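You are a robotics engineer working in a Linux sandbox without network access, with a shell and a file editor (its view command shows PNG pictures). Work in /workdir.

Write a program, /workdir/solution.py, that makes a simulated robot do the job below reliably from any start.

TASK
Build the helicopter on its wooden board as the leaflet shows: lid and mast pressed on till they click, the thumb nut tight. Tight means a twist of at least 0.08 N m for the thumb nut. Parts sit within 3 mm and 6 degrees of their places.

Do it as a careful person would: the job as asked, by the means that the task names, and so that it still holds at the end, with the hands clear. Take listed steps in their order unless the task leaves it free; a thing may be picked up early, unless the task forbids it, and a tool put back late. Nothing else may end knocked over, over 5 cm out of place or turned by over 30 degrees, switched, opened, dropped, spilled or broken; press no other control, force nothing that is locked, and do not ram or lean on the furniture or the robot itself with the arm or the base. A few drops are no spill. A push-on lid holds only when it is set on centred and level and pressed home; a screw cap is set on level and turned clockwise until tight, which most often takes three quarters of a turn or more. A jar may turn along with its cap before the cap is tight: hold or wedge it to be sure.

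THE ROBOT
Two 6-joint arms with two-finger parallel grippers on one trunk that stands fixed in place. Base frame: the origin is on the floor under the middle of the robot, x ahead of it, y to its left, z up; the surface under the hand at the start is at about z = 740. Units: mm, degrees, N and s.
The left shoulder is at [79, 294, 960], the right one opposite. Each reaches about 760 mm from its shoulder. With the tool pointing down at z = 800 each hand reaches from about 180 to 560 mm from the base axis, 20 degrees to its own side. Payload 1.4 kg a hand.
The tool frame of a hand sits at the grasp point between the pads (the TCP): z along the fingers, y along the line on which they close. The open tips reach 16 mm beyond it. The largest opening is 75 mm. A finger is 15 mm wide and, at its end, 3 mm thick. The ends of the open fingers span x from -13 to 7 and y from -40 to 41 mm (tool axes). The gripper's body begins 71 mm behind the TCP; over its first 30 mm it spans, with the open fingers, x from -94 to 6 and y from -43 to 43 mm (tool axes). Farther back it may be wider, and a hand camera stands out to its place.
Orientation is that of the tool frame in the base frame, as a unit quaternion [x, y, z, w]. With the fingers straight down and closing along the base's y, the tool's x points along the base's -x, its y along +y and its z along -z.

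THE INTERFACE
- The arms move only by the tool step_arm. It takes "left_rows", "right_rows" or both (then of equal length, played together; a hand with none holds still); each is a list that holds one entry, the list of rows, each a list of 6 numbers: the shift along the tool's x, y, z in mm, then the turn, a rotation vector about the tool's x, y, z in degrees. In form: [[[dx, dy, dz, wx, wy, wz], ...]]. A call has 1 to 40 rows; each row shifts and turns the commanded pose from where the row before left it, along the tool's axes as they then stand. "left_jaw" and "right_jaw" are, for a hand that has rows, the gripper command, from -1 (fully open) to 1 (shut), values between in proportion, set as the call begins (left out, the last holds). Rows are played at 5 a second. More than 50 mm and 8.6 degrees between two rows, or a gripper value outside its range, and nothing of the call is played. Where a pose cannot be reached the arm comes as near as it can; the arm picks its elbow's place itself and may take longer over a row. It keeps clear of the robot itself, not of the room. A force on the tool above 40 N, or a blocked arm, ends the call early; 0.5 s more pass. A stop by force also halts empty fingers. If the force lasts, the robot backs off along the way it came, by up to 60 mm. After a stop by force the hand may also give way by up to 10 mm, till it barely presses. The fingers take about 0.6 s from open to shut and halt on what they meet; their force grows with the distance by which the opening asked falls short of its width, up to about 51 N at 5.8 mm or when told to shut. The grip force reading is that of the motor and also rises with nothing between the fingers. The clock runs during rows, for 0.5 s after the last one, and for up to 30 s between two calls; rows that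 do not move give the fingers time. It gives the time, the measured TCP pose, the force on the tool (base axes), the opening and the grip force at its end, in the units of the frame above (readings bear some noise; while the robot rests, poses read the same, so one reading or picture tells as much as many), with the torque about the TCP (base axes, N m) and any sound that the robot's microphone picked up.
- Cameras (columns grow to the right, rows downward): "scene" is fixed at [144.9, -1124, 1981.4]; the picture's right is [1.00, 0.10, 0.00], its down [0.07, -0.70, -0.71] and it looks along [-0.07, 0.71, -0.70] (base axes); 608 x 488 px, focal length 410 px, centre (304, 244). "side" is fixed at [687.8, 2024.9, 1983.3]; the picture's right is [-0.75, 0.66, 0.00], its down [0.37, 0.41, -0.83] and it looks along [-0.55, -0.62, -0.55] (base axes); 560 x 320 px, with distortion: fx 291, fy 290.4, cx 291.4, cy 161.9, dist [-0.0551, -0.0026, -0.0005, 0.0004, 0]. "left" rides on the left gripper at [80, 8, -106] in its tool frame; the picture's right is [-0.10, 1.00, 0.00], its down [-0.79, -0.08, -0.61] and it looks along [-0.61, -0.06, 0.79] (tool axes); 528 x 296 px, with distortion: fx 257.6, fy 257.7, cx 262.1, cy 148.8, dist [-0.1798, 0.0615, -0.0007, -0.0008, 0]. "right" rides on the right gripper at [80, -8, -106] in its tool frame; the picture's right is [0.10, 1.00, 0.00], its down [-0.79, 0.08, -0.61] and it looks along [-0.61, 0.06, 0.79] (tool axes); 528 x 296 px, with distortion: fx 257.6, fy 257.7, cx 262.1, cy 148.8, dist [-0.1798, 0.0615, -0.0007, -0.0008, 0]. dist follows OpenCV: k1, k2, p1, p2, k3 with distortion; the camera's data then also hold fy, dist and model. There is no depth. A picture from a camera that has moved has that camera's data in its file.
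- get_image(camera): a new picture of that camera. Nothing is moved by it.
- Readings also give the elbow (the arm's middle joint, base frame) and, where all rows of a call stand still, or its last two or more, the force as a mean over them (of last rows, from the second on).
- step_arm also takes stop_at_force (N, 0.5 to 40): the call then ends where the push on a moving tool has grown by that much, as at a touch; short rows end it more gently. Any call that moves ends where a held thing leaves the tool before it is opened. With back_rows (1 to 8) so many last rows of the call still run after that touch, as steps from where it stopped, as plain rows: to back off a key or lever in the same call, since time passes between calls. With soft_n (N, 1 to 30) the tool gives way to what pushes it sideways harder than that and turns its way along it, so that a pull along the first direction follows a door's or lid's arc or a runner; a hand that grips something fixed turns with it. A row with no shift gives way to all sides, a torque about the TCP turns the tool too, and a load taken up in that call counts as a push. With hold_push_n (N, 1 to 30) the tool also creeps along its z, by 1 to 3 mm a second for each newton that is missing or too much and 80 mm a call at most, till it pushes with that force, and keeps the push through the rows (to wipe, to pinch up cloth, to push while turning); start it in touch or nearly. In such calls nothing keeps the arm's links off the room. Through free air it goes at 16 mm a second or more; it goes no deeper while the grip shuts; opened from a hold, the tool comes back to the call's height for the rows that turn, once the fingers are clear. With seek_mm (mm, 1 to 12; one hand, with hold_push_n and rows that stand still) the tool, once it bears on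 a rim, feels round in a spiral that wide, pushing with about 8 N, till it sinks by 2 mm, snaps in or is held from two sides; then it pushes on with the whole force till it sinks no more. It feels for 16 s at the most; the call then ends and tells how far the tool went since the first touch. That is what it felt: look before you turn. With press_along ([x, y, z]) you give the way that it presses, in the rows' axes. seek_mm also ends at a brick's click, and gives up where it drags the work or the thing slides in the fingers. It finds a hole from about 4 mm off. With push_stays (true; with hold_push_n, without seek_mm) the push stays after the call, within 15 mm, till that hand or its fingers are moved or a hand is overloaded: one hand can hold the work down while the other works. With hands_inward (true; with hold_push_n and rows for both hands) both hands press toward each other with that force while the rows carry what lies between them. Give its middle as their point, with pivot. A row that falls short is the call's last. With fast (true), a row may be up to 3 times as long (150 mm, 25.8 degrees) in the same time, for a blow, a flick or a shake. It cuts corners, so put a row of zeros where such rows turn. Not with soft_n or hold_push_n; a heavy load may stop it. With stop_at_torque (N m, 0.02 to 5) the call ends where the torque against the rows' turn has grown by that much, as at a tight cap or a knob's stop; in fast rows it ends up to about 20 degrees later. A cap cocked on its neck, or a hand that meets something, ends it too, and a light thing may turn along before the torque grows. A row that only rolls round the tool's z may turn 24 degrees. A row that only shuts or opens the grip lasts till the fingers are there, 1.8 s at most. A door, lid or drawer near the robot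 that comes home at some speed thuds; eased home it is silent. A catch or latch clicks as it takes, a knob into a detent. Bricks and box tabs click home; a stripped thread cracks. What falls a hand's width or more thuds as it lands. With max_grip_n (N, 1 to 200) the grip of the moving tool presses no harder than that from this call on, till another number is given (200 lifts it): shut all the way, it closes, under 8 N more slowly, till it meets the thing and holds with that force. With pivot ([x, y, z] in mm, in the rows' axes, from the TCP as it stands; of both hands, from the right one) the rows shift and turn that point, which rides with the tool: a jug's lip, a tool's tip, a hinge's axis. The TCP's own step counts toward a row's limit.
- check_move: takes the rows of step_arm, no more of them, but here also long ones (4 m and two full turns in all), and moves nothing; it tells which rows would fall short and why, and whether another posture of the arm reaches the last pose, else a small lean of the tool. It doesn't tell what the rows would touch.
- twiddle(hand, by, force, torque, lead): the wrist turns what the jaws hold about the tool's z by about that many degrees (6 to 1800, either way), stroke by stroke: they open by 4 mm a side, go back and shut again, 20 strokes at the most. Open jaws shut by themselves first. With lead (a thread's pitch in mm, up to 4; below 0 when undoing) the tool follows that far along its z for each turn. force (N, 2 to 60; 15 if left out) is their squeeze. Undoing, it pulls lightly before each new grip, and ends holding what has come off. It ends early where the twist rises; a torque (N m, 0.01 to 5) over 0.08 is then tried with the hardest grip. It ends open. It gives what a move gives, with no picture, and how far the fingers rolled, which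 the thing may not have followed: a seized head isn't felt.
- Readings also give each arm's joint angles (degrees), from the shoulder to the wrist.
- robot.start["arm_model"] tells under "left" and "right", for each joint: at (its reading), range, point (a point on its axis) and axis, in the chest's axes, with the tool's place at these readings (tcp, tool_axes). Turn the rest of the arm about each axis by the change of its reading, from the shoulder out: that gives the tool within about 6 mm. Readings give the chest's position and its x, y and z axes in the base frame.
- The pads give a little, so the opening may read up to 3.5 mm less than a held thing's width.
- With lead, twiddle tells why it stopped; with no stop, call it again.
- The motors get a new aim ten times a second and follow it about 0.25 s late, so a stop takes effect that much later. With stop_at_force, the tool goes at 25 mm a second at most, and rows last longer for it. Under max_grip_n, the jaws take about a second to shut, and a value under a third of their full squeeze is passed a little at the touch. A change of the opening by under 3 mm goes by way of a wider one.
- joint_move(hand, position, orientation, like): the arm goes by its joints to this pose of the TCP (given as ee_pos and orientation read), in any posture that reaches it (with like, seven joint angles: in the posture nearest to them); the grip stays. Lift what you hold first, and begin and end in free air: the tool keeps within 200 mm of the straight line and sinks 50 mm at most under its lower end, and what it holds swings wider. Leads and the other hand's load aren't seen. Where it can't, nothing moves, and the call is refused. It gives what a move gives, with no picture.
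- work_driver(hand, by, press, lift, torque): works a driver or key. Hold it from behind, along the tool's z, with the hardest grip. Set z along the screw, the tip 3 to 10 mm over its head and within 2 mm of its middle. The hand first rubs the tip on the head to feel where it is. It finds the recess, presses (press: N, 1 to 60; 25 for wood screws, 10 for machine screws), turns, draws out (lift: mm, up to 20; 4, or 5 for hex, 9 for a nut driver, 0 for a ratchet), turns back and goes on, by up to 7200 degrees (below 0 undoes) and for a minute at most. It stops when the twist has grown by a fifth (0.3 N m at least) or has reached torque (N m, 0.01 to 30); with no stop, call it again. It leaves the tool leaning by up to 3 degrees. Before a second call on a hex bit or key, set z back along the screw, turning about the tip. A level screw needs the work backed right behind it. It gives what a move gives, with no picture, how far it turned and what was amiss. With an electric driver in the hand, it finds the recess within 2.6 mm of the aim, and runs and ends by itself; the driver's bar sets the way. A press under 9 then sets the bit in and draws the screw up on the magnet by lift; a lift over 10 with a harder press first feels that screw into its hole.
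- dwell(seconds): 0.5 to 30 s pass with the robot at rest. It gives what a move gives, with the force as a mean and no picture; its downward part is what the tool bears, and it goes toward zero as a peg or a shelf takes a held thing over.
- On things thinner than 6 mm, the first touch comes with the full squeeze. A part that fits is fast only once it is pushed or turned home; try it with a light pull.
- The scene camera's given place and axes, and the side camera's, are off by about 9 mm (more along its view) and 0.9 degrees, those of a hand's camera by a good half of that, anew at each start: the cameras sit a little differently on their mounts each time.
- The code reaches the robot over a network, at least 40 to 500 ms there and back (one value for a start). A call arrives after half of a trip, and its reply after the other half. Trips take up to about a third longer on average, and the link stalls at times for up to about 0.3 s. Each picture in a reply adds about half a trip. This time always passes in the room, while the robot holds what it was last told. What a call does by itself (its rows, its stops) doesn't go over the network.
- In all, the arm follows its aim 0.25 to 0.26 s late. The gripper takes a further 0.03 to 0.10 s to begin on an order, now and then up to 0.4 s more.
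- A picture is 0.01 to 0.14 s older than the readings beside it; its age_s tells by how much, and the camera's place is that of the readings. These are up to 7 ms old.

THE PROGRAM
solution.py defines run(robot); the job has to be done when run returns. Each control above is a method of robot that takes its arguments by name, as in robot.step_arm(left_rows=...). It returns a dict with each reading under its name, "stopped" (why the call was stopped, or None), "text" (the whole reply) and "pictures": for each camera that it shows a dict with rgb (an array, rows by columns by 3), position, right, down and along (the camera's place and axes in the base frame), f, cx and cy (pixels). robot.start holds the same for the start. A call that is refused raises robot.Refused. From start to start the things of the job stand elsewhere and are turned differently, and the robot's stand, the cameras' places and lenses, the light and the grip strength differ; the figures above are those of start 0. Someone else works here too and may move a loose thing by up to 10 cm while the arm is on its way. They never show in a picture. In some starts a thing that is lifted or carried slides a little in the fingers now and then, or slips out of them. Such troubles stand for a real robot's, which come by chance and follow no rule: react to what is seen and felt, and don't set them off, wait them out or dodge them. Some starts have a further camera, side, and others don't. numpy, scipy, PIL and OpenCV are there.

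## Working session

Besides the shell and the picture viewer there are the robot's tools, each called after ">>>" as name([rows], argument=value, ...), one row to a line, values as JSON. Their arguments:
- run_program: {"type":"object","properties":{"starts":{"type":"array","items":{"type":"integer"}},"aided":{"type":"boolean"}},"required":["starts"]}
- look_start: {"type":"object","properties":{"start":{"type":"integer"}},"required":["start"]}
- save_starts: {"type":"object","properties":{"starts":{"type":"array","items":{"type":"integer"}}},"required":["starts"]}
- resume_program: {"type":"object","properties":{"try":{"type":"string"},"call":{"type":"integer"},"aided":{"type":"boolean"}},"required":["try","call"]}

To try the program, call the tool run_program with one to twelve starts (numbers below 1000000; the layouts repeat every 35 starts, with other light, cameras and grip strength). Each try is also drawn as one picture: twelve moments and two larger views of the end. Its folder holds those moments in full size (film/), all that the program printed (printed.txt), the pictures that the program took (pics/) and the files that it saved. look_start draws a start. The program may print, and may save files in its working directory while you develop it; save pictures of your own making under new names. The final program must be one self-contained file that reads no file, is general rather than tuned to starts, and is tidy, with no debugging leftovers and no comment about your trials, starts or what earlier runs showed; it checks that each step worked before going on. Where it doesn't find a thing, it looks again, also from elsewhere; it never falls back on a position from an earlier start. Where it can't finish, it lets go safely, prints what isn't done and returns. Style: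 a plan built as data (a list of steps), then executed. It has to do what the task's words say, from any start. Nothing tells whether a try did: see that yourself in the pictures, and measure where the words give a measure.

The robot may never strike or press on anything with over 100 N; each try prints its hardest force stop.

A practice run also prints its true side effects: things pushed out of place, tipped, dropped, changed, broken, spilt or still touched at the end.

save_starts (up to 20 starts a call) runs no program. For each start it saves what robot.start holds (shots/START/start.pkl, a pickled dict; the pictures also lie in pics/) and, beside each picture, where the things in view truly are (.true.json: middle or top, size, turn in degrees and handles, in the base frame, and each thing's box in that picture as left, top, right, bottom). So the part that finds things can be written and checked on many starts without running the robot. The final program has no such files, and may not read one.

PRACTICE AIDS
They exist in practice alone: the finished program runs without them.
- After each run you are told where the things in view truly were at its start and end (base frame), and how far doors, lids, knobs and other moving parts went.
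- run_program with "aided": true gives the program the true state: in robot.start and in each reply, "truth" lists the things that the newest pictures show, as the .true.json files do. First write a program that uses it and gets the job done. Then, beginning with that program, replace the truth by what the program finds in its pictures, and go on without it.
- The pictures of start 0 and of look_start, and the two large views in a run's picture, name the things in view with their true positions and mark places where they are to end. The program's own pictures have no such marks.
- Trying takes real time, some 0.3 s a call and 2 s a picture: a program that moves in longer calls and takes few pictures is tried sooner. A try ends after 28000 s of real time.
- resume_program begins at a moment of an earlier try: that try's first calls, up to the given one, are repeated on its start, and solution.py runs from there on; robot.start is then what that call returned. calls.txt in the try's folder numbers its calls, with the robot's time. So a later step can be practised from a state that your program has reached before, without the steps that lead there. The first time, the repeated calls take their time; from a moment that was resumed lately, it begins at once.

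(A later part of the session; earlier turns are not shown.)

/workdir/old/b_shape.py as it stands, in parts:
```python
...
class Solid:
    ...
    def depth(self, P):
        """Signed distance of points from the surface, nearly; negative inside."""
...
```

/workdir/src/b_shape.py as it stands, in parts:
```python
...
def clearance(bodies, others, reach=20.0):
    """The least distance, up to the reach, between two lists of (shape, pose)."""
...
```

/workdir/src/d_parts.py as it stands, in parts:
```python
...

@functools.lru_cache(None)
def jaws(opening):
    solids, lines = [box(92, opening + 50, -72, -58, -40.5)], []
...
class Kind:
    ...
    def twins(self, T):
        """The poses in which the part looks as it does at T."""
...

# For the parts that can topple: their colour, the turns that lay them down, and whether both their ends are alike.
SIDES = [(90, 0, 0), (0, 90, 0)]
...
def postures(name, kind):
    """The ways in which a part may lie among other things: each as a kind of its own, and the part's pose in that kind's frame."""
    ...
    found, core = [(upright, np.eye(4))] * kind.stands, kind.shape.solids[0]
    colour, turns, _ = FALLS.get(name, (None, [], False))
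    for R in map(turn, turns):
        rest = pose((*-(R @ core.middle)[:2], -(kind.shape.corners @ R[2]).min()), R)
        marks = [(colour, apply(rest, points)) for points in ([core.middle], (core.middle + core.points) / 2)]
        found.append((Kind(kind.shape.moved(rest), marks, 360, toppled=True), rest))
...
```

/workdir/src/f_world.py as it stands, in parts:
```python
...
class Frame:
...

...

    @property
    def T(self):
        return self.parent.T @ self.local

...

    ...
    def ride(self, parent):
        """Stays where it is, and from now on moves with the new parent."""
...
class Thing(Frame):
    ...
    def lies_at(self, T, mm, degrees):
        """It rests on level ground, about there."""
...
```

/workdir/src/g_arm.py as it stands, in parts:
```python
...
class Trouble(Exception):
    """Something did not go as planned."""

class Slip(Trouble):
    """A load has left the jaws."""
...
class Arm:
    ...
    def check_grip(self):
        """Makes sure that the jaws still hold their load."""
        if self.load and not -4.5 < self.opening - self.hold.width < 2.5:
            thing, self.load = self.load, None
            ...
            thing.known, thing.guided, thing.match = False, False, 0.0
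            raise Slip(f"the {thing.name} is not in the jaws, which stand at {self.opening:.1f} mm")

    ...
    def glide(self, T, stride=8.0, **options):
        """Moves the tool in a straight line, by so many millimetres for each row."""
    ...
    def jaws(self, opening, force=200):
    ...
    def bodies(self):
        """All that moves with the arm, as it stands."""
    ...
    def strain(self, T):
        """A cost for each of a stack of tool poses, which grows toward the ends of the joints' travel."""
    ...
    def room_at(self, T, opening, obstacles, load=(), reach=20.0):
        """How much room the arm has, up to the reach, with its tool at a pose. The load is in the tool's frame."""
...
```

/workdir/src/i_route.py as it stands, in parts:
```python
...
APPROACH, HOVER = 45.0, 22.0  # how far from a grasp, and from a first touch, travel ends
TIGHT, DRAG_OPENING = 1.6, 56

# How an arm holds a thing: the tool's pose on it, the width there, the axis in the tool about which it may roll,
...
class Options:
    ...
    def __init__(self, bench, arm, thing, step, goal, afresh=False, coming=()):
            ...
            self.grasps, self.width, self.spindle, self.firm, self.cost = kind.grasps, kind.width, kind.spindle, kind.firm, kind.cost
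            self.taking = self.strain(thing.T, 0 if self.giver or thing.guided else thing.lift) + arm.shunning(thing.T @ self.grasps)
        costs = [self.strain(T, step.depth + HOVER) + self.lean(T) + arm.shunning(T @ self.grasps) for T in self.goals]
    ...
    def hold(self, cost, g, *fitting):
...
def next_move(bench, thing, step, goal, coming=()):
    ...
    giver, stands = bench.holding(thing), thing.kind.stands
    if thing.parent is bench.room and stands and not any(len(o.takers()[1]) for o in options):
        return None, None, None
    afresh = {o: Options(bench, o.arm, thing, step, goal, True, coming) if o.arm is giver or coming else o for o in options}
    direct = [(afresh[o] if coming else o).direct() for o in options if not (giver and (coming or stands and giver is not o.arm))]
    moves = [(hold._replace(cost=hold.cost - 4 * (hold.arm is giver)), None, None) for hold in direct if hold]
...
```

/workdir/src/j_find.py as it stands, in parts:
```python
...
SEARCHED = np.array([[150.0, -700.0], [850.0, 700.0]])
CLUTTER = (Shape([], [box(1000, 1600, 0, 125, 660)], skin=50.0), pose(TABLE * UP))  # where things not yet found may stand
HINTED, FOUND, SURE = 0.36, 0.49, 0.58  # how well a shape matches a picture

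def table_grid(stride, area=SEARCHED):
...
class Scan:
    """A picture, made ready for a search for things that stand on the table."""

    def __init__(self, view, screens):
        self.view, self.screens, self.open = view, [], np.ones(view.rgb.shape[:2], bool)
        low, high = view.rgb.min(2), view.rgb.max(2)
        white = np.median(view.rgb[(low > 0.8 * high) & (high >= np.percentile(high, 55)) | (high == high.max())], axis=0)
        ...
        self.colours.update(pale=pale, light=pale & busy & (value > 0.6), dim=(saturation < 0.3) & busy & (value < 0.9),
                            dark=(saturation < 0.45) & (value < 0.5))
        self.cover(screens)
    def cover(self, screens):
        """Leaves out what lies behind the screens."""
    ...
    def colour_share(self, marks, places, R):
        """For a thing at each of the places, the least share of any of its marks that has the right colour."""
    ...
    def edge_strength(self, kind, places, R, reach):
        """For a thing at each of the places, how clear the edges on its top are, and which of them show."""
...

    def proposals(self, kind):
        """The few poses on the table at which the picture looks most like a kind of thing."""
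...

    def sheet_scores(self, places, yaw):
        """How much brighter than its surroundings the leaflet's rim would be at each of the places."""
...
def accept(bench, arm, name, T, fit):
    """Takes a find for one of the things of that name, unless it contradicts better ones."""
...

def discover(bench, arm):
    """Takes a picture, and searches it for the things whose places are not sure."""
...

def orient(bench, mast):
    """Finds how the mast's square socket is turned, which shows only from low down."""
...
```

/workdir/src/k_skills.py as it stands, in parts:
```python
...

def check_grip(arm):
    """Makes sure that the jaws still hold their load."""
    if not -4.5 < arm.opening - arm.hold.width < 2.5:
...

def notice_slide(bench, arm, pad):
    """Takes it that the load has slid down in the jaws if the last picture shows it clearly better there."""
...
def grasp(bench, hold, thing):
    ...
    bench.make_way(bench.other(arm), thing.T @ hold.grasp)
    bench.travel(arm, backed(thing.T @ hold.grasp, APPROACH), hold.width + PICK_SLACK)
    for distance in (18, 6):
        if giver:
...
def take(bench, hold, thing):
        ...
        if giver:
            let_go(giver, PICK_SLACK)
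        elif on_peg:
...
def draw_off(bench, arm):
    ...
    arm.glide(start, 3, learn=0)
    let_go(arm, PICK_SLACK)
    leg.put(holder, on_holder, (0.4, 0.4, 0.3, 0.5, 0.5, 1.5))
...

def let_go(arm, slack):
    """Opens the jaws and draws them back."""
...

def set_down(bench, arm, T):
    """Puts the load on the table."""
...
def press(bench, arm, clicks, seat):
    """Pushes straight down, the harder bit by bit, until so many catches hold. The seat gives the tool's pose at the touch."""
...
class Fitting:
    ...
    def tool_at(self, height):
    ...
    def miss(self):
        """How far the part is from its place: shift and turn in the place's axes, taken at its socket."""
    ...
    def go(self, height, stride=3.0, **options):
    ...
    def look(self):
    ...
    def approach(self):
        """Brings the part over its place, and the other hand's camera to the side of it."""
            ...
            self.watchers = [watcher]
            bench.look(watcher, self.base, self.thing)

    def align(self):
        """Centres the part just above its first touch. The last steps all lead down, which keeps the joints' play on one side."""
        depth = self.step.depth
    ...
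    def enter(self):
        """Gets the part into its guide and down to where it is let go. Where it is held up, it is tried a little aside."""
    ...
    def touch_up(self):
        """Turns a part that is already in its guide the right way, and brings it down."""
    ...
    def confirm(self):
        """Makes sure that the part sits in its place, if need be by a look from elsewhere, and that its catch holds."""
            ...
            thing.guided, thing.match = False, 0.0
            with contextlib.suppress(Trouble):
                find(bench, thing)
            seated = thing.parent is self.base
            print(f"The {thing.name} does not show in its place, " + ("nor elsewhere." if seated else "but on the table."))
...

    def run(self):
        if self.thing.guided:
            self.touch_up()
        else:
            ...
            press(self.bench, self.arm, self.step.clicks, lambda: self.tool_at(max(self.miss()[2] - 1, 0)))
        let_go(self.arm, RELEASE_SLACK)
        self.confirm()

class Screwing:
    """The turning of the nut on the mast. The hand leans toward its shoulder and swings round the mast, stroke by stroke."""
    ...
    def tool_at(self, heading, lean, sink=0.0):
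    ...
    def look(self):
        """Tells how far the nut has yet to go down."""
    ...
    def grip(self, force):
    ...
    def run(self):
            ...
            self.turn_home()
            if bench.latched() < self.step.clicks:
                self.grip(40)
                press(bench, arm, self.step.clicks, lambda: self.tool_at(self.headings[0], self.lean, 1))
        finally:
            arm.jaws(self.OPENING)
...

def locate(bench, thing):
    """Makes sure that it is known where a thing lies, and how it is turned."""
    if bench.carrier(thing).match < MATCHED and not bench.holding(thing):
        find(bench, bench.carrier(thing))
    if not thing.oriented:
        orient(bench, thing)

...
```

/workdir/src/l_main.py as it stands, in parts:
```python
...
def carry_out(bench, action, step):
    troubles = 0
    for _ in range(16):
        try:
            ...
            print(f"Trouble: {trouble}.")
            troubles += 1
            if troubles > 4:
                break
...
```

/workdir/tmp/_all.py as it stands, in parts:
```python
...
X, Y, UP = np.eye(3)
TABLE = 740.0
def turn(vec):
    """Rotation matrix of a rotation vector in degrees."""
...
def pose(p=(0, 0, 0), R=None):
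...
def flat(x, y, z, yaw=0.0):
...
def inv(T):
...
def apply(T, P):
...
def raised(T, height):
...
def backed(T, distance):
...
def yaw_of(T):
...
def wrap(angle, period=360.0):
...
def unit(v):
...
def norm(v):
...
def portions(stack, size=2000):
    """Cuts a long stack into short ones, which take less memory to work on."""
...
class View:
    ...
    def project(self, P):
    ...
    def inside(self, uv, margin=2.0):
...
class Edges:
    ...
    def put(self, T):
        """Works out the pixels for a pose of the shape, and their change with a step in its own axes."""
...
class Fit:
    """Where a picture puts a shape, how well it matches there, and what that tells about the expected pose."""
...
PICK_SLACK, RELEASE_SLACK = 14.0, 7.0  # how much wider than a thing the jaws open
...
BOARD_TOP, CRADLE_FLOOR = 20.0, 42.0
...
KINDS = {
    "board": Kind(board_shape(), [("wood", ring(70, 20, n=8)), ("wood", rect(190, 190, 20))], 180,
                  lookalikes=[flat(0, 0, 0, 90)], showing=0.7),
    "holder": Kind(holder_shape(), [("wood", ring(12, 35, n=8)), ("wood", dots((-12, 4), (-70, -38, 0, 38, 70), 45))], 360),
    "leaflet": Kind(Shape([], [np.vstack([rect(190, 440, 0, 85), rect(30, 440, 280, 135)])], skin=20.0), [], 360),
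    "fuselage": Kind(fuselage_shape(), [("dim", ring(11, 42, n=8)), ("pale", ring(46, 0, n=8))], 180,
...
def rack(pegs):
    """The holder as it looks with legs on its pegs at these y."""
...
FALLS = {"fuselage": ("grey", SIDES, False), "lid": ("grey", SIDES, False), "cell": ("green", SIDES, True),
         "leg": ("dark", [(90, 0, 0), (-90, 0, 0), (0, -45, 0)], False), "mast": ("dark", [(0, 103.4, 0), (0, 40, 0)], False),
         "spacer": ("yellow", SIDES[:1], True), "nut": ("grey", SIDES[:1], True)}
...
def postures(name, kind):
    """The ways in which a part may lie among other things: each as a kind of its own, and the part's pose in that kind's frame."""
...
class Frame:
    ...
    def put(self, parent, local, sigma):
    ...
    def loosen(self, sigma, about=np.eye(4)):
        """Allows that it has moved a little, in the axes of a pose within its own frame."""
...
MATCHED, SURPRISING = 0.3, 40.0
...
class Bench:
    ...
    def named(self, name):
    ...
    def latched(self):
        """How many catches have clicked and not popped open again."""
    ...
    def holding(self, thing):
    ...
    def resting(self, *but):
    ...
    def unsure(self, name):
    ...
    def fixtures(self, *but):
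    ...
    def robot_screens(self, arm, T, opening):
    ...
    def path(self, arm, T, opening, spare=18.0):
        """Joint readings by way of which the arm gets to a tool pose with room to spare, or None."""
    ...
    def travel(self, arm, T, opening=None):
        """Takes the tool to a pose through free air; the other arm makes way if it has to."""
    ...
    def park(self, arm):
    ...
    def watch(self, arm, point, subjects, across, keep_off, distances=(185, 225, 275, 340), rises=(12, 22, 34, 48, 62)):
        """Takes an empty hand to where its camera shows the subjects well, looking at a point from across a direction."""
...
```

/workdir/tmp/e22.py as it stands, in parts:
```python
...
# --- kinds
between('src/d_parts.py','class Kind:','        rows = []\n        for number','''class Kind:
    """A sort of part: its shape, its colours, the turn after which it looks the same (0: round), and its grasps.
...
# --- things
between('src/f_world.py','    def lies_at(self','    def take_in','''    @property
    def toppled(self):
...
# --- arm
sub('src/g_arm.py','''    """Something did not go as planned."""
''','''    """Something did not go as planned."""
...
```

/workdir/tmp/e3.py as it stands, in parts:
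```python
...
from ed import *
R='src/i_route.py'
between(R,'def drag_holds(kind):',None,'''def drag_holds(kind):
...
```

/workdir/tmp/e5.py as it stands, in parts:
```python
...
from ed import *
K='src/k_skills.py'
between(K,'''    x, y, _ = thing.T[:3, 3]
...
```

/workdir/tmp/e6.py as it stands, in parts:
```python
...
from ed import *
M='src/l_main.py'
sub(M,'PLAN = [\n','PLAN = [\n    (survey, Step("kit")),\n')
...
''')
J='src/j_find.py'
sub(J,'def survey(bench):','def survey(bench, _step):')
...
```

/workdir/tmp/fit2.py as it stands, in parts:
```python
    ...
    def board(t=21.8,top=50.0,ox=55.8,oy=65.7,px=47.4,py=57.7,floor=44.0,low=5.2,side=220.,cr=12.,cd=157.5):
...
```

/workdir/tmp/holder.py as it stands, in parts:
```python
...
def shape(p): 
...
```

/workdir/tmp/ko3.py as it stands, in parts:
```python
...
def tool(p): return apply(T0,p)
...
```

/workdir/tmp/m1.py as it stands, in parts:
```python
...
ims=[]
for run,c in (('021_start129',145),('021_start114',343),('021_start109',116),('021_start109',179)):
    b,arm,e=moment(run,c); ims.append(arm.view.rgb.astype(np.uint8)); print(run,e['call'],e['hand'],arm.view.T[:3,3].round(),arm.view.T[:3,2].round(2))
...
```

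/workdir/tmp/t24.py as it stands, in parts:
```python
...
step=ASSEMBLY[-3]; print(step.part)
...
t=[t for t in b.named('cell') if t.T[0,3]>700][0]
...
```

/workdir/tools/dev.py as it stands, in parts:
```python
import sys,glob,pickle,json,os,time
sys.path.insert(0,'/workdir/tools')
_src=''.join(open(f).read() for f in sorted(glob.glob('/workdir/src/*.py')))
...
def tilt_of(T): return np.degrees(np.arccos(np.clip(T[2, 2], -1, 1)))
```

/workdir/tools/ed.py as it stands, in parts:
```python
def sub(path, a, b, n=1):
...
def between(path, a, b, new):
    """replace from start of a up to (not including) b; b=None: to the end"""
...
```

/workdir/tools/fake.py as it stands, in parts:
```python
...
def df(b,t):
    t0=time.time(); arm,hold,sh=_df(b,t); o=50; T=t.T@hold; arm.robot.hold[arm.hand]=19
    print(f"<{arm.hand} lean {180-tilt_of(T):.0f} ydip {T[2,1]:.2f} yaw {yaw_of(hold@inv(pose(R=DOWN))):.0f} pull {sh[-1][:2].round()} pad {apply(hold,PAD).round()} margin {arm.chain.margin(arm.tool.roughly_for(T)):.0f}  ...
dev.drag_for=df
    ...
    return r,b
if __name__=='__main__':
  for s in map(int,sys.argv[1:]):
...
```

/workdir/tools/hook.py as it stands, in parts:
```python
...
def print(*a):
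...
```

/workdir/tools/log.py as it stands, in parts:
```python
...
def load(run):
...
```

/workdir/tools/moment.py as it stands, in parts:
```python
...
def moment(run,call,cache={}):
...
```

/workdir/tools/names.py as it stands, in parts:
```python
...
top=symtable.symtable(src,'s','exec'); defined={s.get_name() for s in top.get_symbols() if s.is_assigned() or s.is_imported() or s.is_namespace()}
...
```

```bash
cd /workdir && cat > tmp/e23.py <<'E'
import sys; sys.path.insert(0,'/workdir/tools')
from ed import *
sub('src/g_arm.py','if self.load and not -4.5 < self.opening - self.hold.width < 2.5:','if self.load and self.opening < self.hold.width - 4.5:')
sub('src/g_arm.py','''raise Slip(f"the {thing.name} is not in the jaws, which stand at {self.opening:.1f} mm")''','''raise Slip(f"the {thing.name} has slipped out of the jaws")''')
# --- scan
J='src/j_find.py'
sub(J,'''    """A picture, made ready for a search for things that stand on the table."""

    def __init__(self, view, screens):
        self.view, self.screens, self.open = view, [], np.ones(view.rgb.shape[:2], bool)
''','''    """A picture, made ready for a search for things that rest on the table, or on the board if its pose is given."""

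    def __init__(self, view, screens, board=None):
        self.view, self.screens, self.board, self.open = view, [], board, np.ones(view.rgb.shape[:2], bool)
''')
sub(J,'''dark=(saturation < 0.45) & (value < 0.5))''','''dark=(saturation < 0.45) & (value < 0.5), grey=(saturation < 0.3) & (value > 0.2))''')
between(J,'    def proposals(self','    def sheet_scores','''    def proposals(self, kind, area):
        """The few poses within an area at which the picture looks most like a kind of thing."""
        radius = np.linalg.norm(kind.shape.corners[:, :2], axis=1).max()
        stride, reach = (2.0, 0) if radius < 15 else (3.0, 1) if radius < 70 else (5.0, 2)
        grid = table_grid(stride, area)
        if self.board is not None:
            grid[:, 2] += BOARD_TOP * (np.abs(apply(inv(self.board), grid)[:, :2]).max(1) < 110)
        shown = (places[self.view.inside(self.view.project(places))] for places in portions(grid))
        likely = np.vstack([places[self.colour_share(kind.marks[:1], places, np.eye(3)) > 0.7] for places in shown])
        yaws, rows = np.linspace(0, kind.period, int(np.radians(kind.period) * radius / stride / 1.4) + 1, endpoint=False), []
        for yaw, places in itertools.product(yaws, portions(likely)):
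            R = turn((0, 0, yaw))
            share = self.colour_share(kind.marks[1:], places, R)
            strength, shown = self.edge_strength(kind, places[share > 0.58], R, reach)
            scores = np.where(shown, strength, 0.1).mean(1) + 0.1 * share[share > 0.58]
            rows.append(np.c_[scores, places[share > 0.58], np.full(len(scores), yaw)])
        rows = np.vstack(rows)
        while len(rows):
            _, x, y, z, yaw = rows[rows[:, 0].argmax()]
            yield flat(x, y, z, yaw)
            alike = np.abs(wrap(rows[:, 4] - yaw, kind.period or 360)) < 30
            rows = rows[~alike | (np.hypot(rows[:, 1] - x, rows[:, 2] - y) > 15)]

    def verify(self, kind, T, slant, leeway=2.0):
        """Fits a proposal, given how far the camera may be slanted."""
        sight = np.r_[kind.shape.middle - (inv(T) @ self.view.T)[:3, 3], 0, 0, 0]
        doubt = np.diag([leeway, leeway, 1.0, 1 + slant, 1 + slant, 3.0]) ** 2 + np.outer(sight, sight) * (0.015 + 0.015 * slant) ** 2
        fit = Fit(self.view, kind.shape, T, doubt, self.screens)
        place, R = fit.T[None, :3, 3], fit.T[:3, :3]
        if self.edge_strength(kind, place, R, 0)[1].mean() < kind.showing or self.colour_share(kind.marks, place, R) < 0.6 or fit.seen < 20:
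            fit.match = 0.0
        return T, fit

    def finds(self, kind, slant):
        """The proposals with their fits, the best first. Each is tried against the turned pose that looks almost the same."""
        tried = [max((self.verify(kind, T @ other, slant) for other in (np.eye(4), *kind.lookalikes)), key=lambda pair: pair[1].match)
                 for T in itertools.islice(self.proposals(kind, SEARCHED), 4)]
        return sorted((pair for pair in tried if pair[1].match > HINTED), key=lambda pair: -pair[1].match)

''')
between(J,'def discover(bench','def orient(','''def appearance(bench, name):
    pegs = tuple(round(t.local[1, 3], 1) for t in bench.things if t.parent is bench.holder)
    return rack(pegs) if name == "holder" else KINDS[name]


def discover(bench, arm):
    """Takes a picture, and searches it for the things whose places are not sure."""
    bench.look(arm)
    view, names = arm.view, [name for name, kind in KINDS.items() if kind.marks and bench.unsure(name)]
    scan = Scan(view, bench.robot_screens(arm, arm.tool.T, arm.opening))
    covered = [t for t in bench.things if t is bench.leaflet or t.parent is bench.holder]
    for name in names:
        view.T = arm.camera.T
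        sure = [t for t in bench.resting(*covered) if t.built or t.match >= SURE]
        scan.cover([(t.shape, t.T, 1.0) for t in sure])
        covered += sure
        slant = np.sqrt(np.diag(arm.camera.doubt(bench.room))[3:].min())
        for T, fit in scan.finds(appearance(bench, name), slant):
            if fit.match >= FOUND:
                accept(bench, arm, name, T, fit)
            else:
                bench.hints[name].append((fit.match, *T[:3, 3]))
    view.T = arm.camera.T
    return scan


def face(bench, spot, across=None, distances=(275, 340, 400, 470)):
    """Takes an empty hand to look at a spot from above, and the other one out of the way. Tells which arm it is, if any."""
    for arm in sorted(bench.arms, key=lambda arm: -arm.outward * spot[1]):
        if not bench.other(arm).load:
            bench.park(bench.other(arm))
        if not arm.load and bench.watch(arm, spot, [], arm.view.T[:3, 2] if across is None else across, [CLUTTER], distances, (34, 48, 62)):
            return arm
    return None


def lookouts(bench, thing):
    """Faces one spot after another: where a thing was last, where pictures have hinted at it, and then all over the table."""
    spots = [apply(thing.T, thing.shape.middle)] * (2 if thing.T[2, 3] else 0)
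    spots += [np.array(hint[1:]) for hint in sorted(bench.hints.pop(thing.name, []))[:-4:-1]]
    middle = (spots + [SEARCHED.mean(0)])[0][:2]
    spots += sorted(table_grid(220, SEARCHED + [[70, 150], [0, 0]]), key=lambda spot: norm(spot[:2] - middle))
    for x, y, _ in spots:
        arm = face(bench, np.array([x, y, TABLE]))
        if arm:
            yield arm, np.array([x, y])


# A guess at where a part lies: how well it matches, its posture's kind, the pose of that, and the part's pose in it.
Guess = collections.namedtuple("Guess", "match kind T rest")


class Recovery:
    """The search for a thing that has been moved or has fallen. What one picture suggests is checked from another side."""

    def __init__(self, bench, thing):
        self.bench, self.thing, self.refuted = bench, thing, []

    def others(self):
        return [t for t in self.bench.resting(self.thing, self.bench.leaflet) if self.thing not in t.bases() and (t.built or t.match > HINTED)]

    def scan(self, arm):
        bench, arm.view.T = self.bench, arm.camera.T
        screens = [(t.shape, t.T, 1.0) for t in self.others() if t is not bench.board]
        return Scan(arm.view, bench.robot_screens(arm, arm.tool.T, arm.opening) + screens, bench.board.T if bench.board in self.others() else None)

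    def guesses(self, scan, spot, radius):
        """The best guesses within a radius of a spot, at poses that other things leave free."""
        others, found = [(t.shape, t.T) for t in self.others()], []
        for kind, rest in postures(self.thing.name, appearance(self.bench, self.thing.name)):
            proposals = itertools.islice(scan.proposals(kind, spot + np.array([[-radius], [radius]])), 40)
            free = (T for T in proposals if kind.shape.radius > 110 or clearance([(kind.shape, raised(T, 4))], others, 1) > -1)
            for T, other in itertools.product(itertools.islice(free, 4), (np.eye(4), *kind.lookalikes)):
                found.append(Guess(scan.verify(kind, T @ other, 0.2)[1].match, kind, T @ other, rest))
        return sorted((guess for guess in found if guess.match > MATCHED), key=lambda guess: -guess.match)

    def check(self, first, guesses, spot):
        """Looks at a spot from another side, and takes the guess there that suits both pictures best, if it suits them well."""
        arm = face(self.bench, np.r_[spot, TABLE], np.r_[spot, TABLE] - first.view.T[:3, 3], (225, 275, 340, 400))
        if arm is None:
            return
        self.bench.look(arm)
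        second = self.scan(arm)
        guesses = [guess for guess in guesses if norm(guess.T[:2, 3] - spot) < 40] + self.guesses(second, spot, 40)
        matches = np.array([[scan.verify(guess.kind, guess.T, 0.2, 3.5)[1].match for scan in (first, second)] for guess in guesses])
        best = np.argmax(matches.sum(1) + matches.min(1) + [0.1 * guess.rest[2, 2] for guess in guesses])
        if matches[best].min() > HINTED:
            self.settle_on(arm, guesses[best].T @ guesses[best].rest)

    def settle_on(self, arm, T):
        """Takes a pose for the thing's. Of two ends that are alike, the one toward the robot counts as its top."""
        thing = self.thing
        if FALLS.get(thing.name, [False])[-1] and T[:3, 2] @ unit(T[:3, 3] - (0, np.clip(T[1, 3], -300, 300), T[2, 3])) > 0.05:
            T = T @ pose(2 * thing.shape.middle[2] * UP, turn((180, 0, 0)))
        thing.lies_at(T, 4, 5)
        thing.oriented = thing.name != "mast"
        self.bench.fit(arm, thing)

    def search(self, arm, spot):
        """Searches the arm's last picture round a spot."""
        first = self.scan(arm)
        guesses = self.guesses(first, spot, 150)
        fresh = (guess.T[:2, 3] for guess in guesses if sum(norm(guess.T[:2, 3] - place) < 30 for place in self.refuted + tried) < 2)
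        tried = []
        for place in itertools.islice(fresh, 2):
            if self.thing.match < MATCHED:
                self.check(first, guesses, place)
                tried += [place, place]
        self.refuted += tried[::2]


def find(bench, thing):
    """Looks for a thing until it is found."""
    recovery = Recovery(bench, thing)
    for arm, spot in lookouts(bench, thing):
        bench.look(arm)
        if thing.match < HINTED:
            thing.match = 0.0
            recovery.search(arm, spot)
        if thing.match > MATCHED:
            return
    raise Trouble(f"the {thing.name} is nowhere to be seen")


''')
sub(J,'''            with contextlib.suppress(Trouble):
                find(bench, thing)
''','''            for arm, _ in lookouts(bench, thing):
                discover(bench, arm)
                if thing.match > HINTED:
                    break
''')
sub('src/f_world.py','''    @property
    def toppled''','''    def bases(self):
        """The things on which it rides."""
        return [self.parent, *self.parent.bases()] if isinstance(self.parent, Thing) else []

    @property
    def toppled''')
# --- grasps of toppled things
I='src/i_route.py'
sub(I,'''            self.taking = self.strain(''','''            if thing.toppled and not afresh:
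                closing, up = kind.grasps[:, :3, 1], thing.T[2, :3]
                self.grasps = kind.grasps.copy()
                self.grasps[:, :3, 3] += SHALLOWER * (up - closing * (closing @ up)[:, None])
            self.taking = self.strain(''')
sub(I,'TIGHT, DRAG_OPENING = 1.6, 56','TIGHT, DRAG_OPENING = 1.6, 56\nSHALLOWER = 2.5  # how much higher a toppled part is gripped')
sub(I,'if thing.parent is bench.room and stands and not any(','if thing.parent is bench.room and stands and not thing.toppled and not any(')
sub(I,'for o in options if not (giver and (coming or stands and giver is not o.arm))]','for o in options\n              if thing.oriented and not (giver and (coming or stands and giver is not o.arm))]')
# --- skills
K='src/k_skills.py'
between(K,'def check_grip(arm)','def notice_slide','''def standoff(bench, arm, T, opening):
    """The pose, back along the fingers from a grasp, at which travel ends or begins: well clear of all things if it can be."""
    obstacles = bench.fixtures() + bench.other(arm).bodies()
    poses = [backed(T, d) for d in (APPROACH, APPROACH + 15, APPROACH + 30)]
    reached = itertools.takewhile(lambda P: P is poses[0] or np.isfinite(arm.strain(P)), poses)
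    return max(reached, key=lambda P: arm.room_at(P, opening, obstacles, reach=14) // 3.5)


''')
sub(K,'''    check_grip(arm)
''','')
sub(K,'''    bench.travel(arm, backed(thing.T @ hold.grasp, APPROACH), hold.width + PICK_SLACK)
    for distance in (18, 6):''','''    bench.travel(arm, standoff(bench, arm, thing.T @ hold.grasp, hold.width + PICK_SLACK), hold.width + PICK_SLACK)
    for distance in (18, 6):''')
between(K,'def let_go(arm','def set_down','''def let_go(bench, arm, slack):
    """Opens the jaws and draws them back."""
    thing, arm.load = arm.load, None
    if thing and thing.parent is arm.tool:
        thing.ride(thing.room)
    arm.jaws(arm.hold.width + slack)
    arm.glide(standoff(bench, arm, arm.tool.T, arm.opening), 6)


''')
sub(K,'let_go(giver,','let_go(bench, giver,'); sub(K,'let_go(arm,','let_go(bench, arm,',0); sub(K,'let_go(self.arm,','let_go(self.bench, self.arm,')
between(K,'''    def run(self):
        if self.thing.guided:''','class Screwing','''    def bring_home(self):
        if self.thing.guided:
            self.touch_up()
        else:
            self.enter()
            self.thing.guided = True
            if self.miss()[2] < self.drop - 3:
                self.go(self.drop, learn=0)
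        if self.step.clicks:
            press(self.bench, self.arm, self.step.clicks, lambda: self.tool_at(max(self.miss()[2] - 1, 0)))

    def run(self):
        if not self.thing.guided:
            self.approach()
        try:
            self.bring_home()
        except Slip as slip:
            print(f"Trouble: {slip}.")
            self.thing.known = True
        let_go(self.bench, self.arm, RELEASE_SLACK)
        self.confirm()


''')
sub(K,'''            bench.look(watcher, self.base, self.thing)
''','''            bench.look(watcher, self.base, self.thing)
        if self.base.match < MATCHED and bench.board.match < MATCHED:
            raise Trouble("the board is not where it was")
''')
sub(K,'''    def run(self):
        bench, arm = self.bench, self.arm
        bench.park(bench.other(arm))''','''    def relatch(self):
        """Presses a catch that has popped open home again. If that fails, it first lifts it by the nut till it is quite open."""
        seat = self.tool_at(self.headings[0], self.lean)
        for lift in (0, 8, 8, 11):
            if self.bench.latched() < self.step.clicks:
                self.grip(40)
                self.arm.glide(raised(seat, lift), 3, learn=0)
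                self.arm.glide(seat, 3, learn=0)
                press(self.bench, self.arm, self.step.clicks, lambda: raised(seat, -1))
                self.arm.jaws(self.OPENING)

    def run(self):
        bench, arm = self.bench, self.arm
        bench.park(bench.other(arm))''')
sub(K,'''            if bench.latched() < self.step.clicks:
                self.grip(40)
                press(bench, arm, self.step.clicks, lambda: self.tool_at(self.headings[0], self.lean, 1))
''','''            self.relatch()
''')
sub(K,'    if not thing.oriented:\n','    if not (thing.oriented or thing.toppled or bench.holding(thing)):\n')
sub(K,'''    locate(bench, thing)
    goal = base.T''','''    if max(base.match, bench.board.match) < MATCHED:
        find(bench, bench.board)
    locate(bench, thing)
    goal = base.T''')
sub('src/l_main.py','range(16)','range(24)'); sub('src/l_main.py','troubles > 4','troubles > 6')
E
python tmp/e23.py && python tools/build.py && python tools/names.py; cat tmp/x124.py | head -40; cat tools/dev.py | head -30
```

```text
2469 lines
long lines 0
def run(robot):
    _D.f=open('log.pkl','wb'); s=pickle.load(open('/workdir/runs/021_start124/state15.pkl','rb')); _D.calls0=_D.calls=860; _D.start=s['start']
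    r=_Robot(robot,s['start']); b=_D.bench=Bench(r); _restore(b,s)
    for a in b.arms:
        a.command=reading(robot.start,a.hand); a.read(a.command); a.lead=np.zeros(6); a.in_step=False; a.opening=robot.start[a.hand+'_gripper_width']
    nut=b.named('nut')[0]; nut.put(b.named('mast')[0],PLAN[-1][1].at,(.5,.5,1,.3,.3,0))
    sc=Screwing(b,PLAN[-1][1]); arm=sc.arm; T=lambda sink: sc.tool_at(sc.headings[0],sc.lean,sink)
    b.travel(arm,backed(T(0),APPROACH),40); sc.look(); arm.glide(backed(T(0),8)); sc.look(); sc.grip(40)
    def say(n):
        arm.picture(); out=[]
        for name in ('mast','lid','fuselage','board'):
            t=b.named(name)[0]; f=b.trial(arm,t,t.T,np.diag([1,1,4,1,1,1.])); out.append(f"{name} {(f.T-t.T)[2,3]:.1f} m{f.match:.2f} n{f.seen}")
        _print(n,dict(b.sounds),arm.force.round(),round(arm.tool.T[2,3]-T(0)[2,3],1),*out)
    say('grip')
    for h in (3,6,9): arm.glide(T(-h),2,learn=0); say(f'up{h}')
    for h in (3,0,-2): arm.glide(T(-h),2,learn=0); say(f'down{h}')
    arm.jaws(40); say('open'); arm.glide(backed(arm.tool.T,45),6); say('back')
import sys,glob,pickle,json,os,time
sys.path.insert(0,'/workdir/tools')
_src=''.join(open(f).read() for f in sorted(glob.glob('/workdir/src/*.py')))
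_f=f'/workdir/tmp/_all.py'
open(_f,'w').write(_src)
exec(compile(_src,_f,'exec'))
from mont import montage
from lay import things
np.set_printoptions(precision=2,suppress=True,linewidth=200)
def camT(p): return pose(p['position'],Rotation.from_matrix(np.c_[p['right'],p['down'],p['along']]).as_matrix())
def rd(r,h): return pose(r[h+'_ee_pos'],Rotation.from_quat(r[h+'_orientation']).as_matrix())
def start(s): return pickle.load(open(f'/workdir/shots/{s}/start.pkl','rb'))
def overlay(view,bodies,screens=(),scale=3,crop=None,gam=0.7,pad=15,size=None,dot=12):
    E=[Edges(view,s,T,[(a,b,-.15) for a,b in bodies if b is not T]+list(screens),most=700) for s,T in bodies]
    im=(255*(view.rgb[:,:,::-1]/255)**gam).astype(np.uint8)
    x0=y0=0
    if crop is True:
        uv=np.vstack([e.uv for e in E[:1]])
        if len(uv)==0: uv=np.array([[0,0],[500,290]])
        lo=np.maximum(uv.min(0)-pad,0).astype(int); hi=np.minimum(uv.max(0)+pad,view.size).astype(int); crop=(*lo,*hi)
    if crop: x0,y0,x1,y1=crop; im=im[y0:y1,x0:x1]
    if size: scale=min(size[0]/im.shape[1],size[1]/im.shape[0])
    im=cv2.resize(im,None,fx=scale,fy=scale,interpolation=cv2.INTER_CUBIC)
    cols=[(0,0,255),(0,255,0),(255,0,255),(255,255,0),(0,255,255),(255,0,0)]
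    for k,e in enumerate(E):
        for u,v in (e.uv-(x0,y0)+0.5)*scale-0.5: cv2.circle(im,(int(u*16),int(v*16)),dot,cols[k%6],-1,cv2.LINE_AA,4)
    return im

def tilt_of(T): return np.degrees(np.arccos(np.clip(T[2, 2], -1, 1)))
```

```bash
cd /workdir && export OMP_NUM_THREADS=1 OPENBLAS_NUM_THREADS=1 && cat > tmp/e24.py <<'E'
import sys; sys.path.insert(0,'/workdir/tools')
from ed import *
J='src/j_find.py'
between(J,'    def verify(self','    def finds(','''    def fit(self, kind, T, doubt):
        """Fits a kind of thing near a pose. It does not match where too little of it shows, or its colours are wrong."""
        fit = Fit(self.view, kind.shape, T, doubt, self.screens)
        place, R = fit.T[None, :3, 3], fit.T[:3, :3]
        if self.edge_strength(kind, place, R, 0)[1].mean() < kind.showing or self.colour_share(kind.marks, place, R) < 0.6 or fit.seen < 20:
            fit.match = 0.0
        return fit

    def verify(self, kind, T, slant):
        """Fits a proposal, given how far the camera may be slanted."""
        sight = np.r_[kind.shape.middle - (inv(T) @ self.view.T)[:3, 3], 0, 0, 0]
        doubt = np.diag([2.0, 2.0, 1.0, 1 + slant, 1 + slant, 3.0]) ** 2 + np.outer(sight, sight) * (0.015 + 0.015 * slant) ** 2
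        return T, self.fit(kind, T, doubt)

''')
between(J,'# A guess at where a part lies','def find(bench','''# A guess at where a part lies: how well it matches, its posture's kind, the pose of that, the part's pose in it,
# and whether it leans on something.
Guess = collections.namedtuple("Guess", "match kind T rest leans", defaults=(False,))


class Recovery:
    """The search for a thing that has been moved or has fallen. What one picture suggests is checked from another side."""
    LEVEL, LEANING, BETWEEN_PICTURES = (np.diag(s) ** 2 for s in ((3, 3, 1, 1, 1, 3), (8, 8, 8, 8, 8, 8), (1.5, 1.5, 1.5, 0.5, 0.5, 0.5)))

    def __init__(self, bench, thing):
        self.bench, self.thing, self.checked = bench, thing, []

    def others(self):
        return [t for t in self.bench.resting(self.thing, self.bench.leaflet) if self.thing not in t.bases() and (t.built or t.match > HINTED)]

    def scan(self, arm):
        bench, arm.view.T = self.bench, arm.camera.T
        screens = [(t.shape, t.T, 1.0) for t in self.others() if t is not bench.board]
        return Scan(arm.view, bench.robot_screens(arm, arm.tool.T, arm.opening) + screens, bench.board.T if bench.board in self.others() else None)

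    def free(self, kind, T, depth):
        """Whether a kind of thing at a pose would reach into no other thing by more than a depth."""
        return all(t.shape.distance(apply(inv(t.T) @ T, kind.shape.skin), 1) > -depth for t in self.others())

    def guesses(self, scan, spot, radius):
        """The best guesses within a radius of a spot."""
        found = []
        for kind, rest in postures(self.thing.name, appearance(self.bench, self.thing.name)):
            proposals = itertools.islice(scan.proposals(kind, spot + np.array([[-radius], [radius]])), 40)
            free = itertools.islice((T for T in proposals if self.free(kind, T, 9)), 4)
            for T, other in itertools.product(free, (np.eye(4), *kind.lookalikes)):
                found.append(Guess(scan.verify(kind, T @ other, 0.2)[1].match, kind, T @ other, rest))
        return sorted((guess for guess in found if guess.match > MATCHED), key=lambda guess: -guess.match)

    def weigh(self, guess, first, second):
        """A guess with the lesser of its matches in two pictures, when it is fitted to both."""
        T, doubt, matches = guess.T, self.LEANING if guess.leans else self.LEVEL, []
        for scan in (second, first, second):
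            fit = scan.fit(guess.kind, T, doubt)
            T, doubt = fit.T, np.linalg.inv(np.linalg.inv(doubt) + fit.info) + self.BETWEEN_PICTURES
            matches.append(fit.match)
        match = (2 * min(matches[1:]) + max(matches[1:])) / 3 * (min(matches[1:]) > MATCHED and self.free(guess.kind, T, 4))
        return guess._replace(match=match, T=T if guess.leans else flat(*T[:2, 3], guess.T[2, 3], yaw_of(T)))

    def check(self, first, guesses, spot):
        """Looks at a spot from another side, and takes the guess there that suits both pictures best, if it suits them well."""
        arm = face(self.bench, np.r_[spot, TABLE], np.r_[spot, TABLE] - first.view.T[:3, 3], (225, 275, 340, 400))
        if arm:
            self.bench.look(arm)
            second = self.scan(arm)
            guesses = [guess for guess in guesses if norm(guess.T[:2, 3] - spot) < 40][:6] + self.guesses(second, spot, 40)[:6]
            guesses += [guess._replace(leans=True) for guess in guesses if guess.rest[2, 2] < 0.9]
            best = max((self.weigh(guess, first, second) for guess in guesses), key=lambda g: g.match + 0.03 * g.rest[2, 2] - 0.07 * g.leans)
            if best.match > CONFIRMED + 0.07 * best.leans:
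                self.adopt(best)
                self.bench.fit(arm, self.thing)

    def adopt(self, guess):
        """Takes a guess for the thing's pose. Of two ends that are alike, the one toward the robot counts as its top."""
        thing, T = self.thing, guess.T @ guess.rest
        if guess.rest[2, 2] > 0.9:
            T = max(thing.kind.twins(T), key=lambda twin: twin[:3, 0] @ thing.T[:3, 0])
        elif FALLS[thing.name].reversible and T[:2, 2] @ (T[:2, 3] - (0, np.clip(T[1, 3], -300, 300))) > 0:
            T = T @ pose(2 * thing.shape.middle[2] * UP, turn((180, 0, 0)))
        thing.lies_at(T, 3, 4)
        thing.loosen(np.full(6, 3.0 * guess.leans), pose(thing.shape.middle))
        thing.oriented = thing.name != "mast"

    def search(self, arm, spot):
        """Searches the arm's last picture round a spot. It checks two places at most, and no place more than twice in all."""
        first = self.scan(arm)
        guesses, earlier = self.guesses(first, spot, 150), len(self.checked)
        for guess in guesses:
            near = [norm(guess.T[:2, 3] - place) < 30 for place in self.checked]
            if self.thing.match < MATCHED and len(near) < earlier + 2 and sum(near) < 2 and not any(near[earlier:]):
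                self.checked.append(guess.T[:2, 3])
                self.check(first, guesses, guess.T[:2, 3])


''')
sub(J,'HINTED, FOUND, SURE = 0.36, 0.49, 0.58','HINTED, CONFIRMED, FOUND, SURE = 0.36, 0.39, 0.49, 0.58')
sub(J,'raise Trouble(f"the {thing.name} is nowhere','raise Missing(f"the {thing.name} is nowhere')
sub('src/g_arm.py','''class Slip(''','''class Missing(Trouble):
    """A thing is not found anywhere on the table."""


class Slip(''')
sub('src/l_main.py','troubles += 1','troubles += 3 if isinstance(trouble, Missing) else 1')
D='src/d_parts.py'
between(D,'# For the parts that can topple','@functools.lru_cache(None)\ndef postures','''# How a part may topple: its colour, the turns that lay it down, and whether both its ends are alike.
Fall = collections.namedtuple("Fall", "colour turns reversible", defaults=(False,))
SIDES = [(90, 0, 0), (0, 90, 0)]
FALLS = {"fuselage": Fall("grey", SIDES), "lid": Fall("grey", SIDES), "cell": Fall("green", SIDES, True),
         "leg": Fall("dark", [(90, 0, 0), (-90, 0, 0), (0, -45, 0)]), "mast": Fall("dark", [(0, 103.4, 0), (0, 40, 0)]),
         "spacer": Fall("yellow", SIDES[:1], True), "nut": Fall("grey", SIDES[:1], True)}


''')
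sub(D,'''    colour, turns, _ = FALLS.get(name, (None, [], False))
    for R in map(turn, turns):''','''    for R in map(turn, FALLS[name].turns if name in FALLS else []):''')
sub(D,'marks = [(colour, apply(rest','marks = [(FALLS[name].colour, apply(rest')
E
python tmp/e24.py && python tools/build.py && python tools/names.py
cat > tmp/t90.py <<'E'
import sys; sys.path.insert(0,'/workdir/tools')
from moment import *
import dev
def test(run,name,calls,spot,idx=0,pics=None):
    scans=[]
    for c in calls:
        b,arm,e=moment(run,c); t=[x for x in b.named(name) if not x.built][idx]; t.known=False; t.match=0; t.put(b.room,t.T,np.zeros(6))
        R=Recovery(b,t); t0=time.time(); s=R.scan(arm); G=R.guesses(s,np.array(spot,float),150); scans.append((s,G,R,b,arm))
        print(run,e['call'],e['hand'],arm.view.T[:3,3].round(),f'{time.time()-t0:.0f}s',[f"{g.match:.2f} up{g.rest[2,2]:.1f}/{g.rest[2,1]:.0f} {g.T[:3,3].round()} {yaw_of(g.T):.0f}" for g in G[:4]])
    for (s1,G1,R,b,arm),(s2,G2,*_) in itertools.combinations(scans,2):
        G=G1[:6]+G2[:6]; G+=[g._replace(leans=True) for g in G if g.rest[2,2]<.9]; t0=time.time()
        W=sorted((R.weigh(g,s1,s2) for g in G),key=lambda g:-(g.match+.03*g.rest[2,2]-.07*g.leans))
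        seen=[];out=[]
        for g in W:
            k=(round(g.rest[2,2],1),round(g.rest[2,1]),g.leans,*(g.T[:2,3]//15))
            if k not in seen and g.match>0: seen.append(k); out.append(f"{g.match:.2f} up{g.rest[2,2]:.1f}/{g.rest[2,1]:.0f}{'L'*g.leans} {g.T[:3,3].round()} {yaw_of(g.T):.0f} t{tilt_of(g.T):.0f}")
        print('  both',f'{time.time()-t0:.0f}s',out[:5])
if __name__=='__main__':
    for run,a,b in (('021_start129',140,175),('021_start114',340,372),('021_start109',100,260)):
        d,L=load(run); print(run,[(e['call'],e['hand'][0]) for e in L if e['t']=='look' and a<=e['call']<=b])
    test('021_start129','cell',(145,148,150),(358,290))
    test('021_start114','leg',(341,343,345),(350,15),-1)
E
python tmp/t90.py
```

```text
2493 lines
long lines 0
021_start129 [(141, 'r'), (143, 'r'), (145, 'l'), (148, 'r'), (150, 'r'), (157, 'l'), (159, 'l'), (162, 'l'), (166, 'l'), (169, 'r'), (171, 'r')]
021_start114 [(341, 'l'), (343, 'l'), (345, 'l'), (347, 'r'), (349, 'l'), (351, 'r'), (353, 'l'), (355, 'r'), (357, 'l'), (359, 'r'), (361, 'l'), (363, 'r'), (365, 'l'), (367, 'r'), (369, 'l'), (371, 'r')]
021_start109 [(104, 'r'), (106, 'r'), (113, 'r'), (116, 'r'), (119, 'l'), (121, 'l'), (123, 'l'), (125, 'l'), (127, 'l'), (129, 'l'), (131, 'l'), (133, 'l'), (135, 'r'), (137, 'l'), (139, 'r'), (141, 'l'), (143, 'r'), (145, 'l'), (147, 'l'), (149, 'l'), (151, 'r'), (153, 'r'), (155, 'r'), (157, 'r'), (159, 'r'), (161, 'r'), (163, 'l'), (165, 'l'), (167, 'l'), (169, 'l'), (171, 'l'), (173, 'l'), (175, 'l'), (177, 'l'), (179, 'r'), (181, 'l'), (183, 'r'), (185, 'r'), (188, 'l'), (190, 'l'), (192, 'l'), (194, 'l'), (196, 'l'), (198, 'l'), (200, 'r'), (202, 'l'), (204, 'l'), (206, 'l'), (208, 'r'), (210, 'l'), (212, 'r'), (214, 'l'), (216, 'l'), (218, 'l'), (220,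 'r'), (222, 'r'), (224, 'r'), (226, 'r'), (228, 'r'), (230, 'r'), (232, 'r'), (234, 'l'), (236, 'l'), (238, 'l'), (240, 'l'), (242, 'l')]
021_start129 145 left [ 180.  286. 1043.] 1s ['0.80 up0.0/1 [361. 269. 740.] -97', '0.80 up0.0/1 [361. 269. 740.] 79', '0.65 up1.0/0 [355. 269. 740.] 77', '0.50 up1.0/0 [370. 266. 740.] 77']
021_start129 148 right [331.  92. 843.] 1s ['0.79 up0.0/1 [364. 269. 740.] 79', '0.79 up0.0/1 [364. 269. 740.] -97', '0.60 up0.0/0 [364. 272. 740.] -16', '0.55 up0.0/0 [364. 272. 740.] 160']
021_start129 150 right [335. 114. 825.] 1s ['0.71 up0.0/1 [364. 269. 740.] 79', '0.71 up0.0/1 [364. 269. 740.] -97', '0.55 up0.0/0 [364. 308. 740.] -8', '0.55 up0.0/0 [364. 308. 740.] 168']
  both 2s ['0.79 up0.0/1 [363. 269. 740.] 80 t0', '0.79 up0.0/1L [363. 269. 739.] -100 t0']
  both 2s ['0.71 up0.0/1 [363. 269. 740.] 80 t0', '0.72 up0.0/1L [363. 269. 739.] -100 t0']
  both 2s ['0.74 up0.0/1 [363. 270. 740.] 80 t0', '0.73 up0.0/1 [363. 270. 740.] -98 t0', '0.74 up0.0/1L [363. 270. 739.] 81 t0', '0.73 up0.0/1L [364. 270. 739.] 79 t1', '0.66 up0.0/0L [365. 275. 750.] -13 t7']
021_start114 341 left [307. 227. 992.] 1s ['0.59 up0.0/1 [415. -40. 740.] 51', '0.36 up0.7/0 [400.  85. 740.] -76']
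021_start114 343 left [145.  66. 993.] 1s ['0.67 up0.0/1 [415. -40. 740.] 48', '0.47 up0.7/0 [415. -50. 740.] 97', '0.35 up0.7/0 [415. -40. 740.] -172', '0.33 up0.0/-1 [415. -35. 740.] -127']
021_start114 345 left [437. 336. 994.] 1s ['0.58 up0.0/1 [415. -40. 740.] 51']
  both 1s ['0.60 up0.0/1 [417. -40. 740.] 53 t0', '0.62 up0.0/1L [418. -41. 738.] 53 t2', '0.34 up0.0/-1L [415. -36. 743.] -128 t7']
  both 0s ['0.58 up0.0/1 [417. -41. 740.] 53 t0', '0.58 up0.0/1L [417. -42. 738.] 53 t1']
  both 1s ['0.59 up0.0/1 [417. -41. 740.] 53 t0', '0.60 up0.0/1L [417. -41. 739.] 53 t1']
```

```bash
cd /workdir && export OMP_NUM_THREADS=1 OPENBLAS_NUM_THREADS=1 && cat > tmp/t91.py <<'E'
import sys; sys.path.insert(0,'/workdir/tmp')
from t90 import *
b,arm,e=moment('021_start109',104); p=b.named('fuselage')[0].T[:2,3]; print(p)
test('021_start109','fuselage',(179,183,212,240),p)
E
cat > tmp/t92.py <<'E'
# false alarms: search for a part that is not there, in pairs of pictures
import sys; sys.path.insert(0,'/workdir/tmp')
from t90 import *
for run,calls,spot in (('021_start109',(179,212),(380,-50)),('021_start114',(341,343),(400,50)),('021_start129',(141,143),(450,-100)),('021_start114',(345,347),(450,100))):
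    for name in ('fuselage','lid','cell','leg','mast','spacer','nut','panel'):
        S=[]; t0=time.time()
        for c in calls:
            b,arm,e=moment(run,c)
            if run.endswith('114'): l=[x for x in b.named('leg') if not x.built][-1]; l.lies_at(flat(417,-41,740,53)@postures('leg',KINDS['leg'])[0][1],1,1); l.match=.7
            t=copy.copy(b.named(name)[0]); t.known=False
            if run.endswith('109'): b.named('fuselage')[0].lies_at(flat(*eval(sys.argv[1])),1,1); b.named('fuselage')[0].match=.7
            R=Recovery(b,t); s=R.scan(arm); S.append((s,R.guesses(s,np.array(spot,float),150)))
        G=S[0][1][:6]+S[1][1][:6]; G+=[g._replace(leans=True) for g in G if g.rest[2,2]<.9]
        W=sorted((R.weigh(g,S[0][0],S[1][0]) for g in G),key=lambda g:-(g.match-.07*g.leans))
        print(run[-3:],name,f'{time.time()-t0:.0f}s single',[f'{g[0].match:.2f}' if g else '-' for _,g in S],[f"{g.match:.2f} up{g.rest[2,2]:.1f}{'L'*g.leans} {g.T[:3,3].round()}" for g in W[:2] if g.match>0],flush=True)
E
python tmp/t91.py
```

```text
[375.11 161.28]
021_start109 179 right [ 214. -109.  993.] 3s ['0.55 up1.0/0 [432. 140. 740.] 122', '0.52 up0.0/1 [432. 131. 740.] 122', '0.46 up0.0/0 [417. 119. 740.] 30', '0.34 up0.0/0 [417. 122. 740.] -150']
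021_start109 183 right [ 220. -338.  992.] 4s ['0.53 up0.0/0 [246. 209. 740.] 90', '0.49 up1.0/0 [252. 227. 740.] 90', '0.45 up1.0/0 [252. 260. 740.] 90', '0.44 up0.0/0 [246. 173. 740.] 0']
021_start109 212 right [217. -52. 994.] 3s ['0.57 up0.0/1 [429. 134. 740.] 122', '0.55 up1.0/0 [432. 140. 740.] 116', '0.43 up0.0/0 [420. 125. 740.] 30', '0.39 up0.0/1 [429. 134. 740.] -61']
021_start109 240 left [214.  85. 993.] 4s ['0.52 up0.0/1 [429. 140. 740.] 115', '0.44 up0.0/0 [417. 140. 740.] 30', '0.42 up1.0/0 [432. 140. 740.] 122', '0.38 up0.0/1 [429. 140. 740.] -61']
  both 1s []
  both 1s ['0.55 up1.0/0 [434. 141. 740.] 118 t0', '0.57 up0.0/1L [436. 142. 733.] 120 t1', '0.48 up0.0/1 [430. 138. 740.] 117 t0', '0.42 up0.0/0 [416. 130. 740.] 29 t0', '0.46 up0.0/1L [433. 139. 741.] 119 t14']
  both 1s ['0.50 up0.0/1 [431. 139. 740.] 119 t0', '0.45 up1.0/0 [434. 140. 740.] 119 t0', '0.54 up0.0/1L [435. 140. 734.] 120 t1', '0.46 up0.0/0L [434. 140. 728.] 28 t5', '0.44 up0.0/1L [423. 126. 749.] 116 t2']
  both 1s []
  both 1s ['0.34 up1.0/0 [250. 259. 740.] 90 t0']
  both 2s ['0.55 up0.0/1L [435. 140. 735.] 119 t1', '0.45 up1.0/0 [435. 140. 740.] 119 t0', '0.48 up0.0/1 [431. 139. 740.] 119 t0', '0.54 up0.0/1L [437. 139. 733.] 113 t5', '0.51 up0.0/0L [442. 139. 731.] 25 t17']
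```

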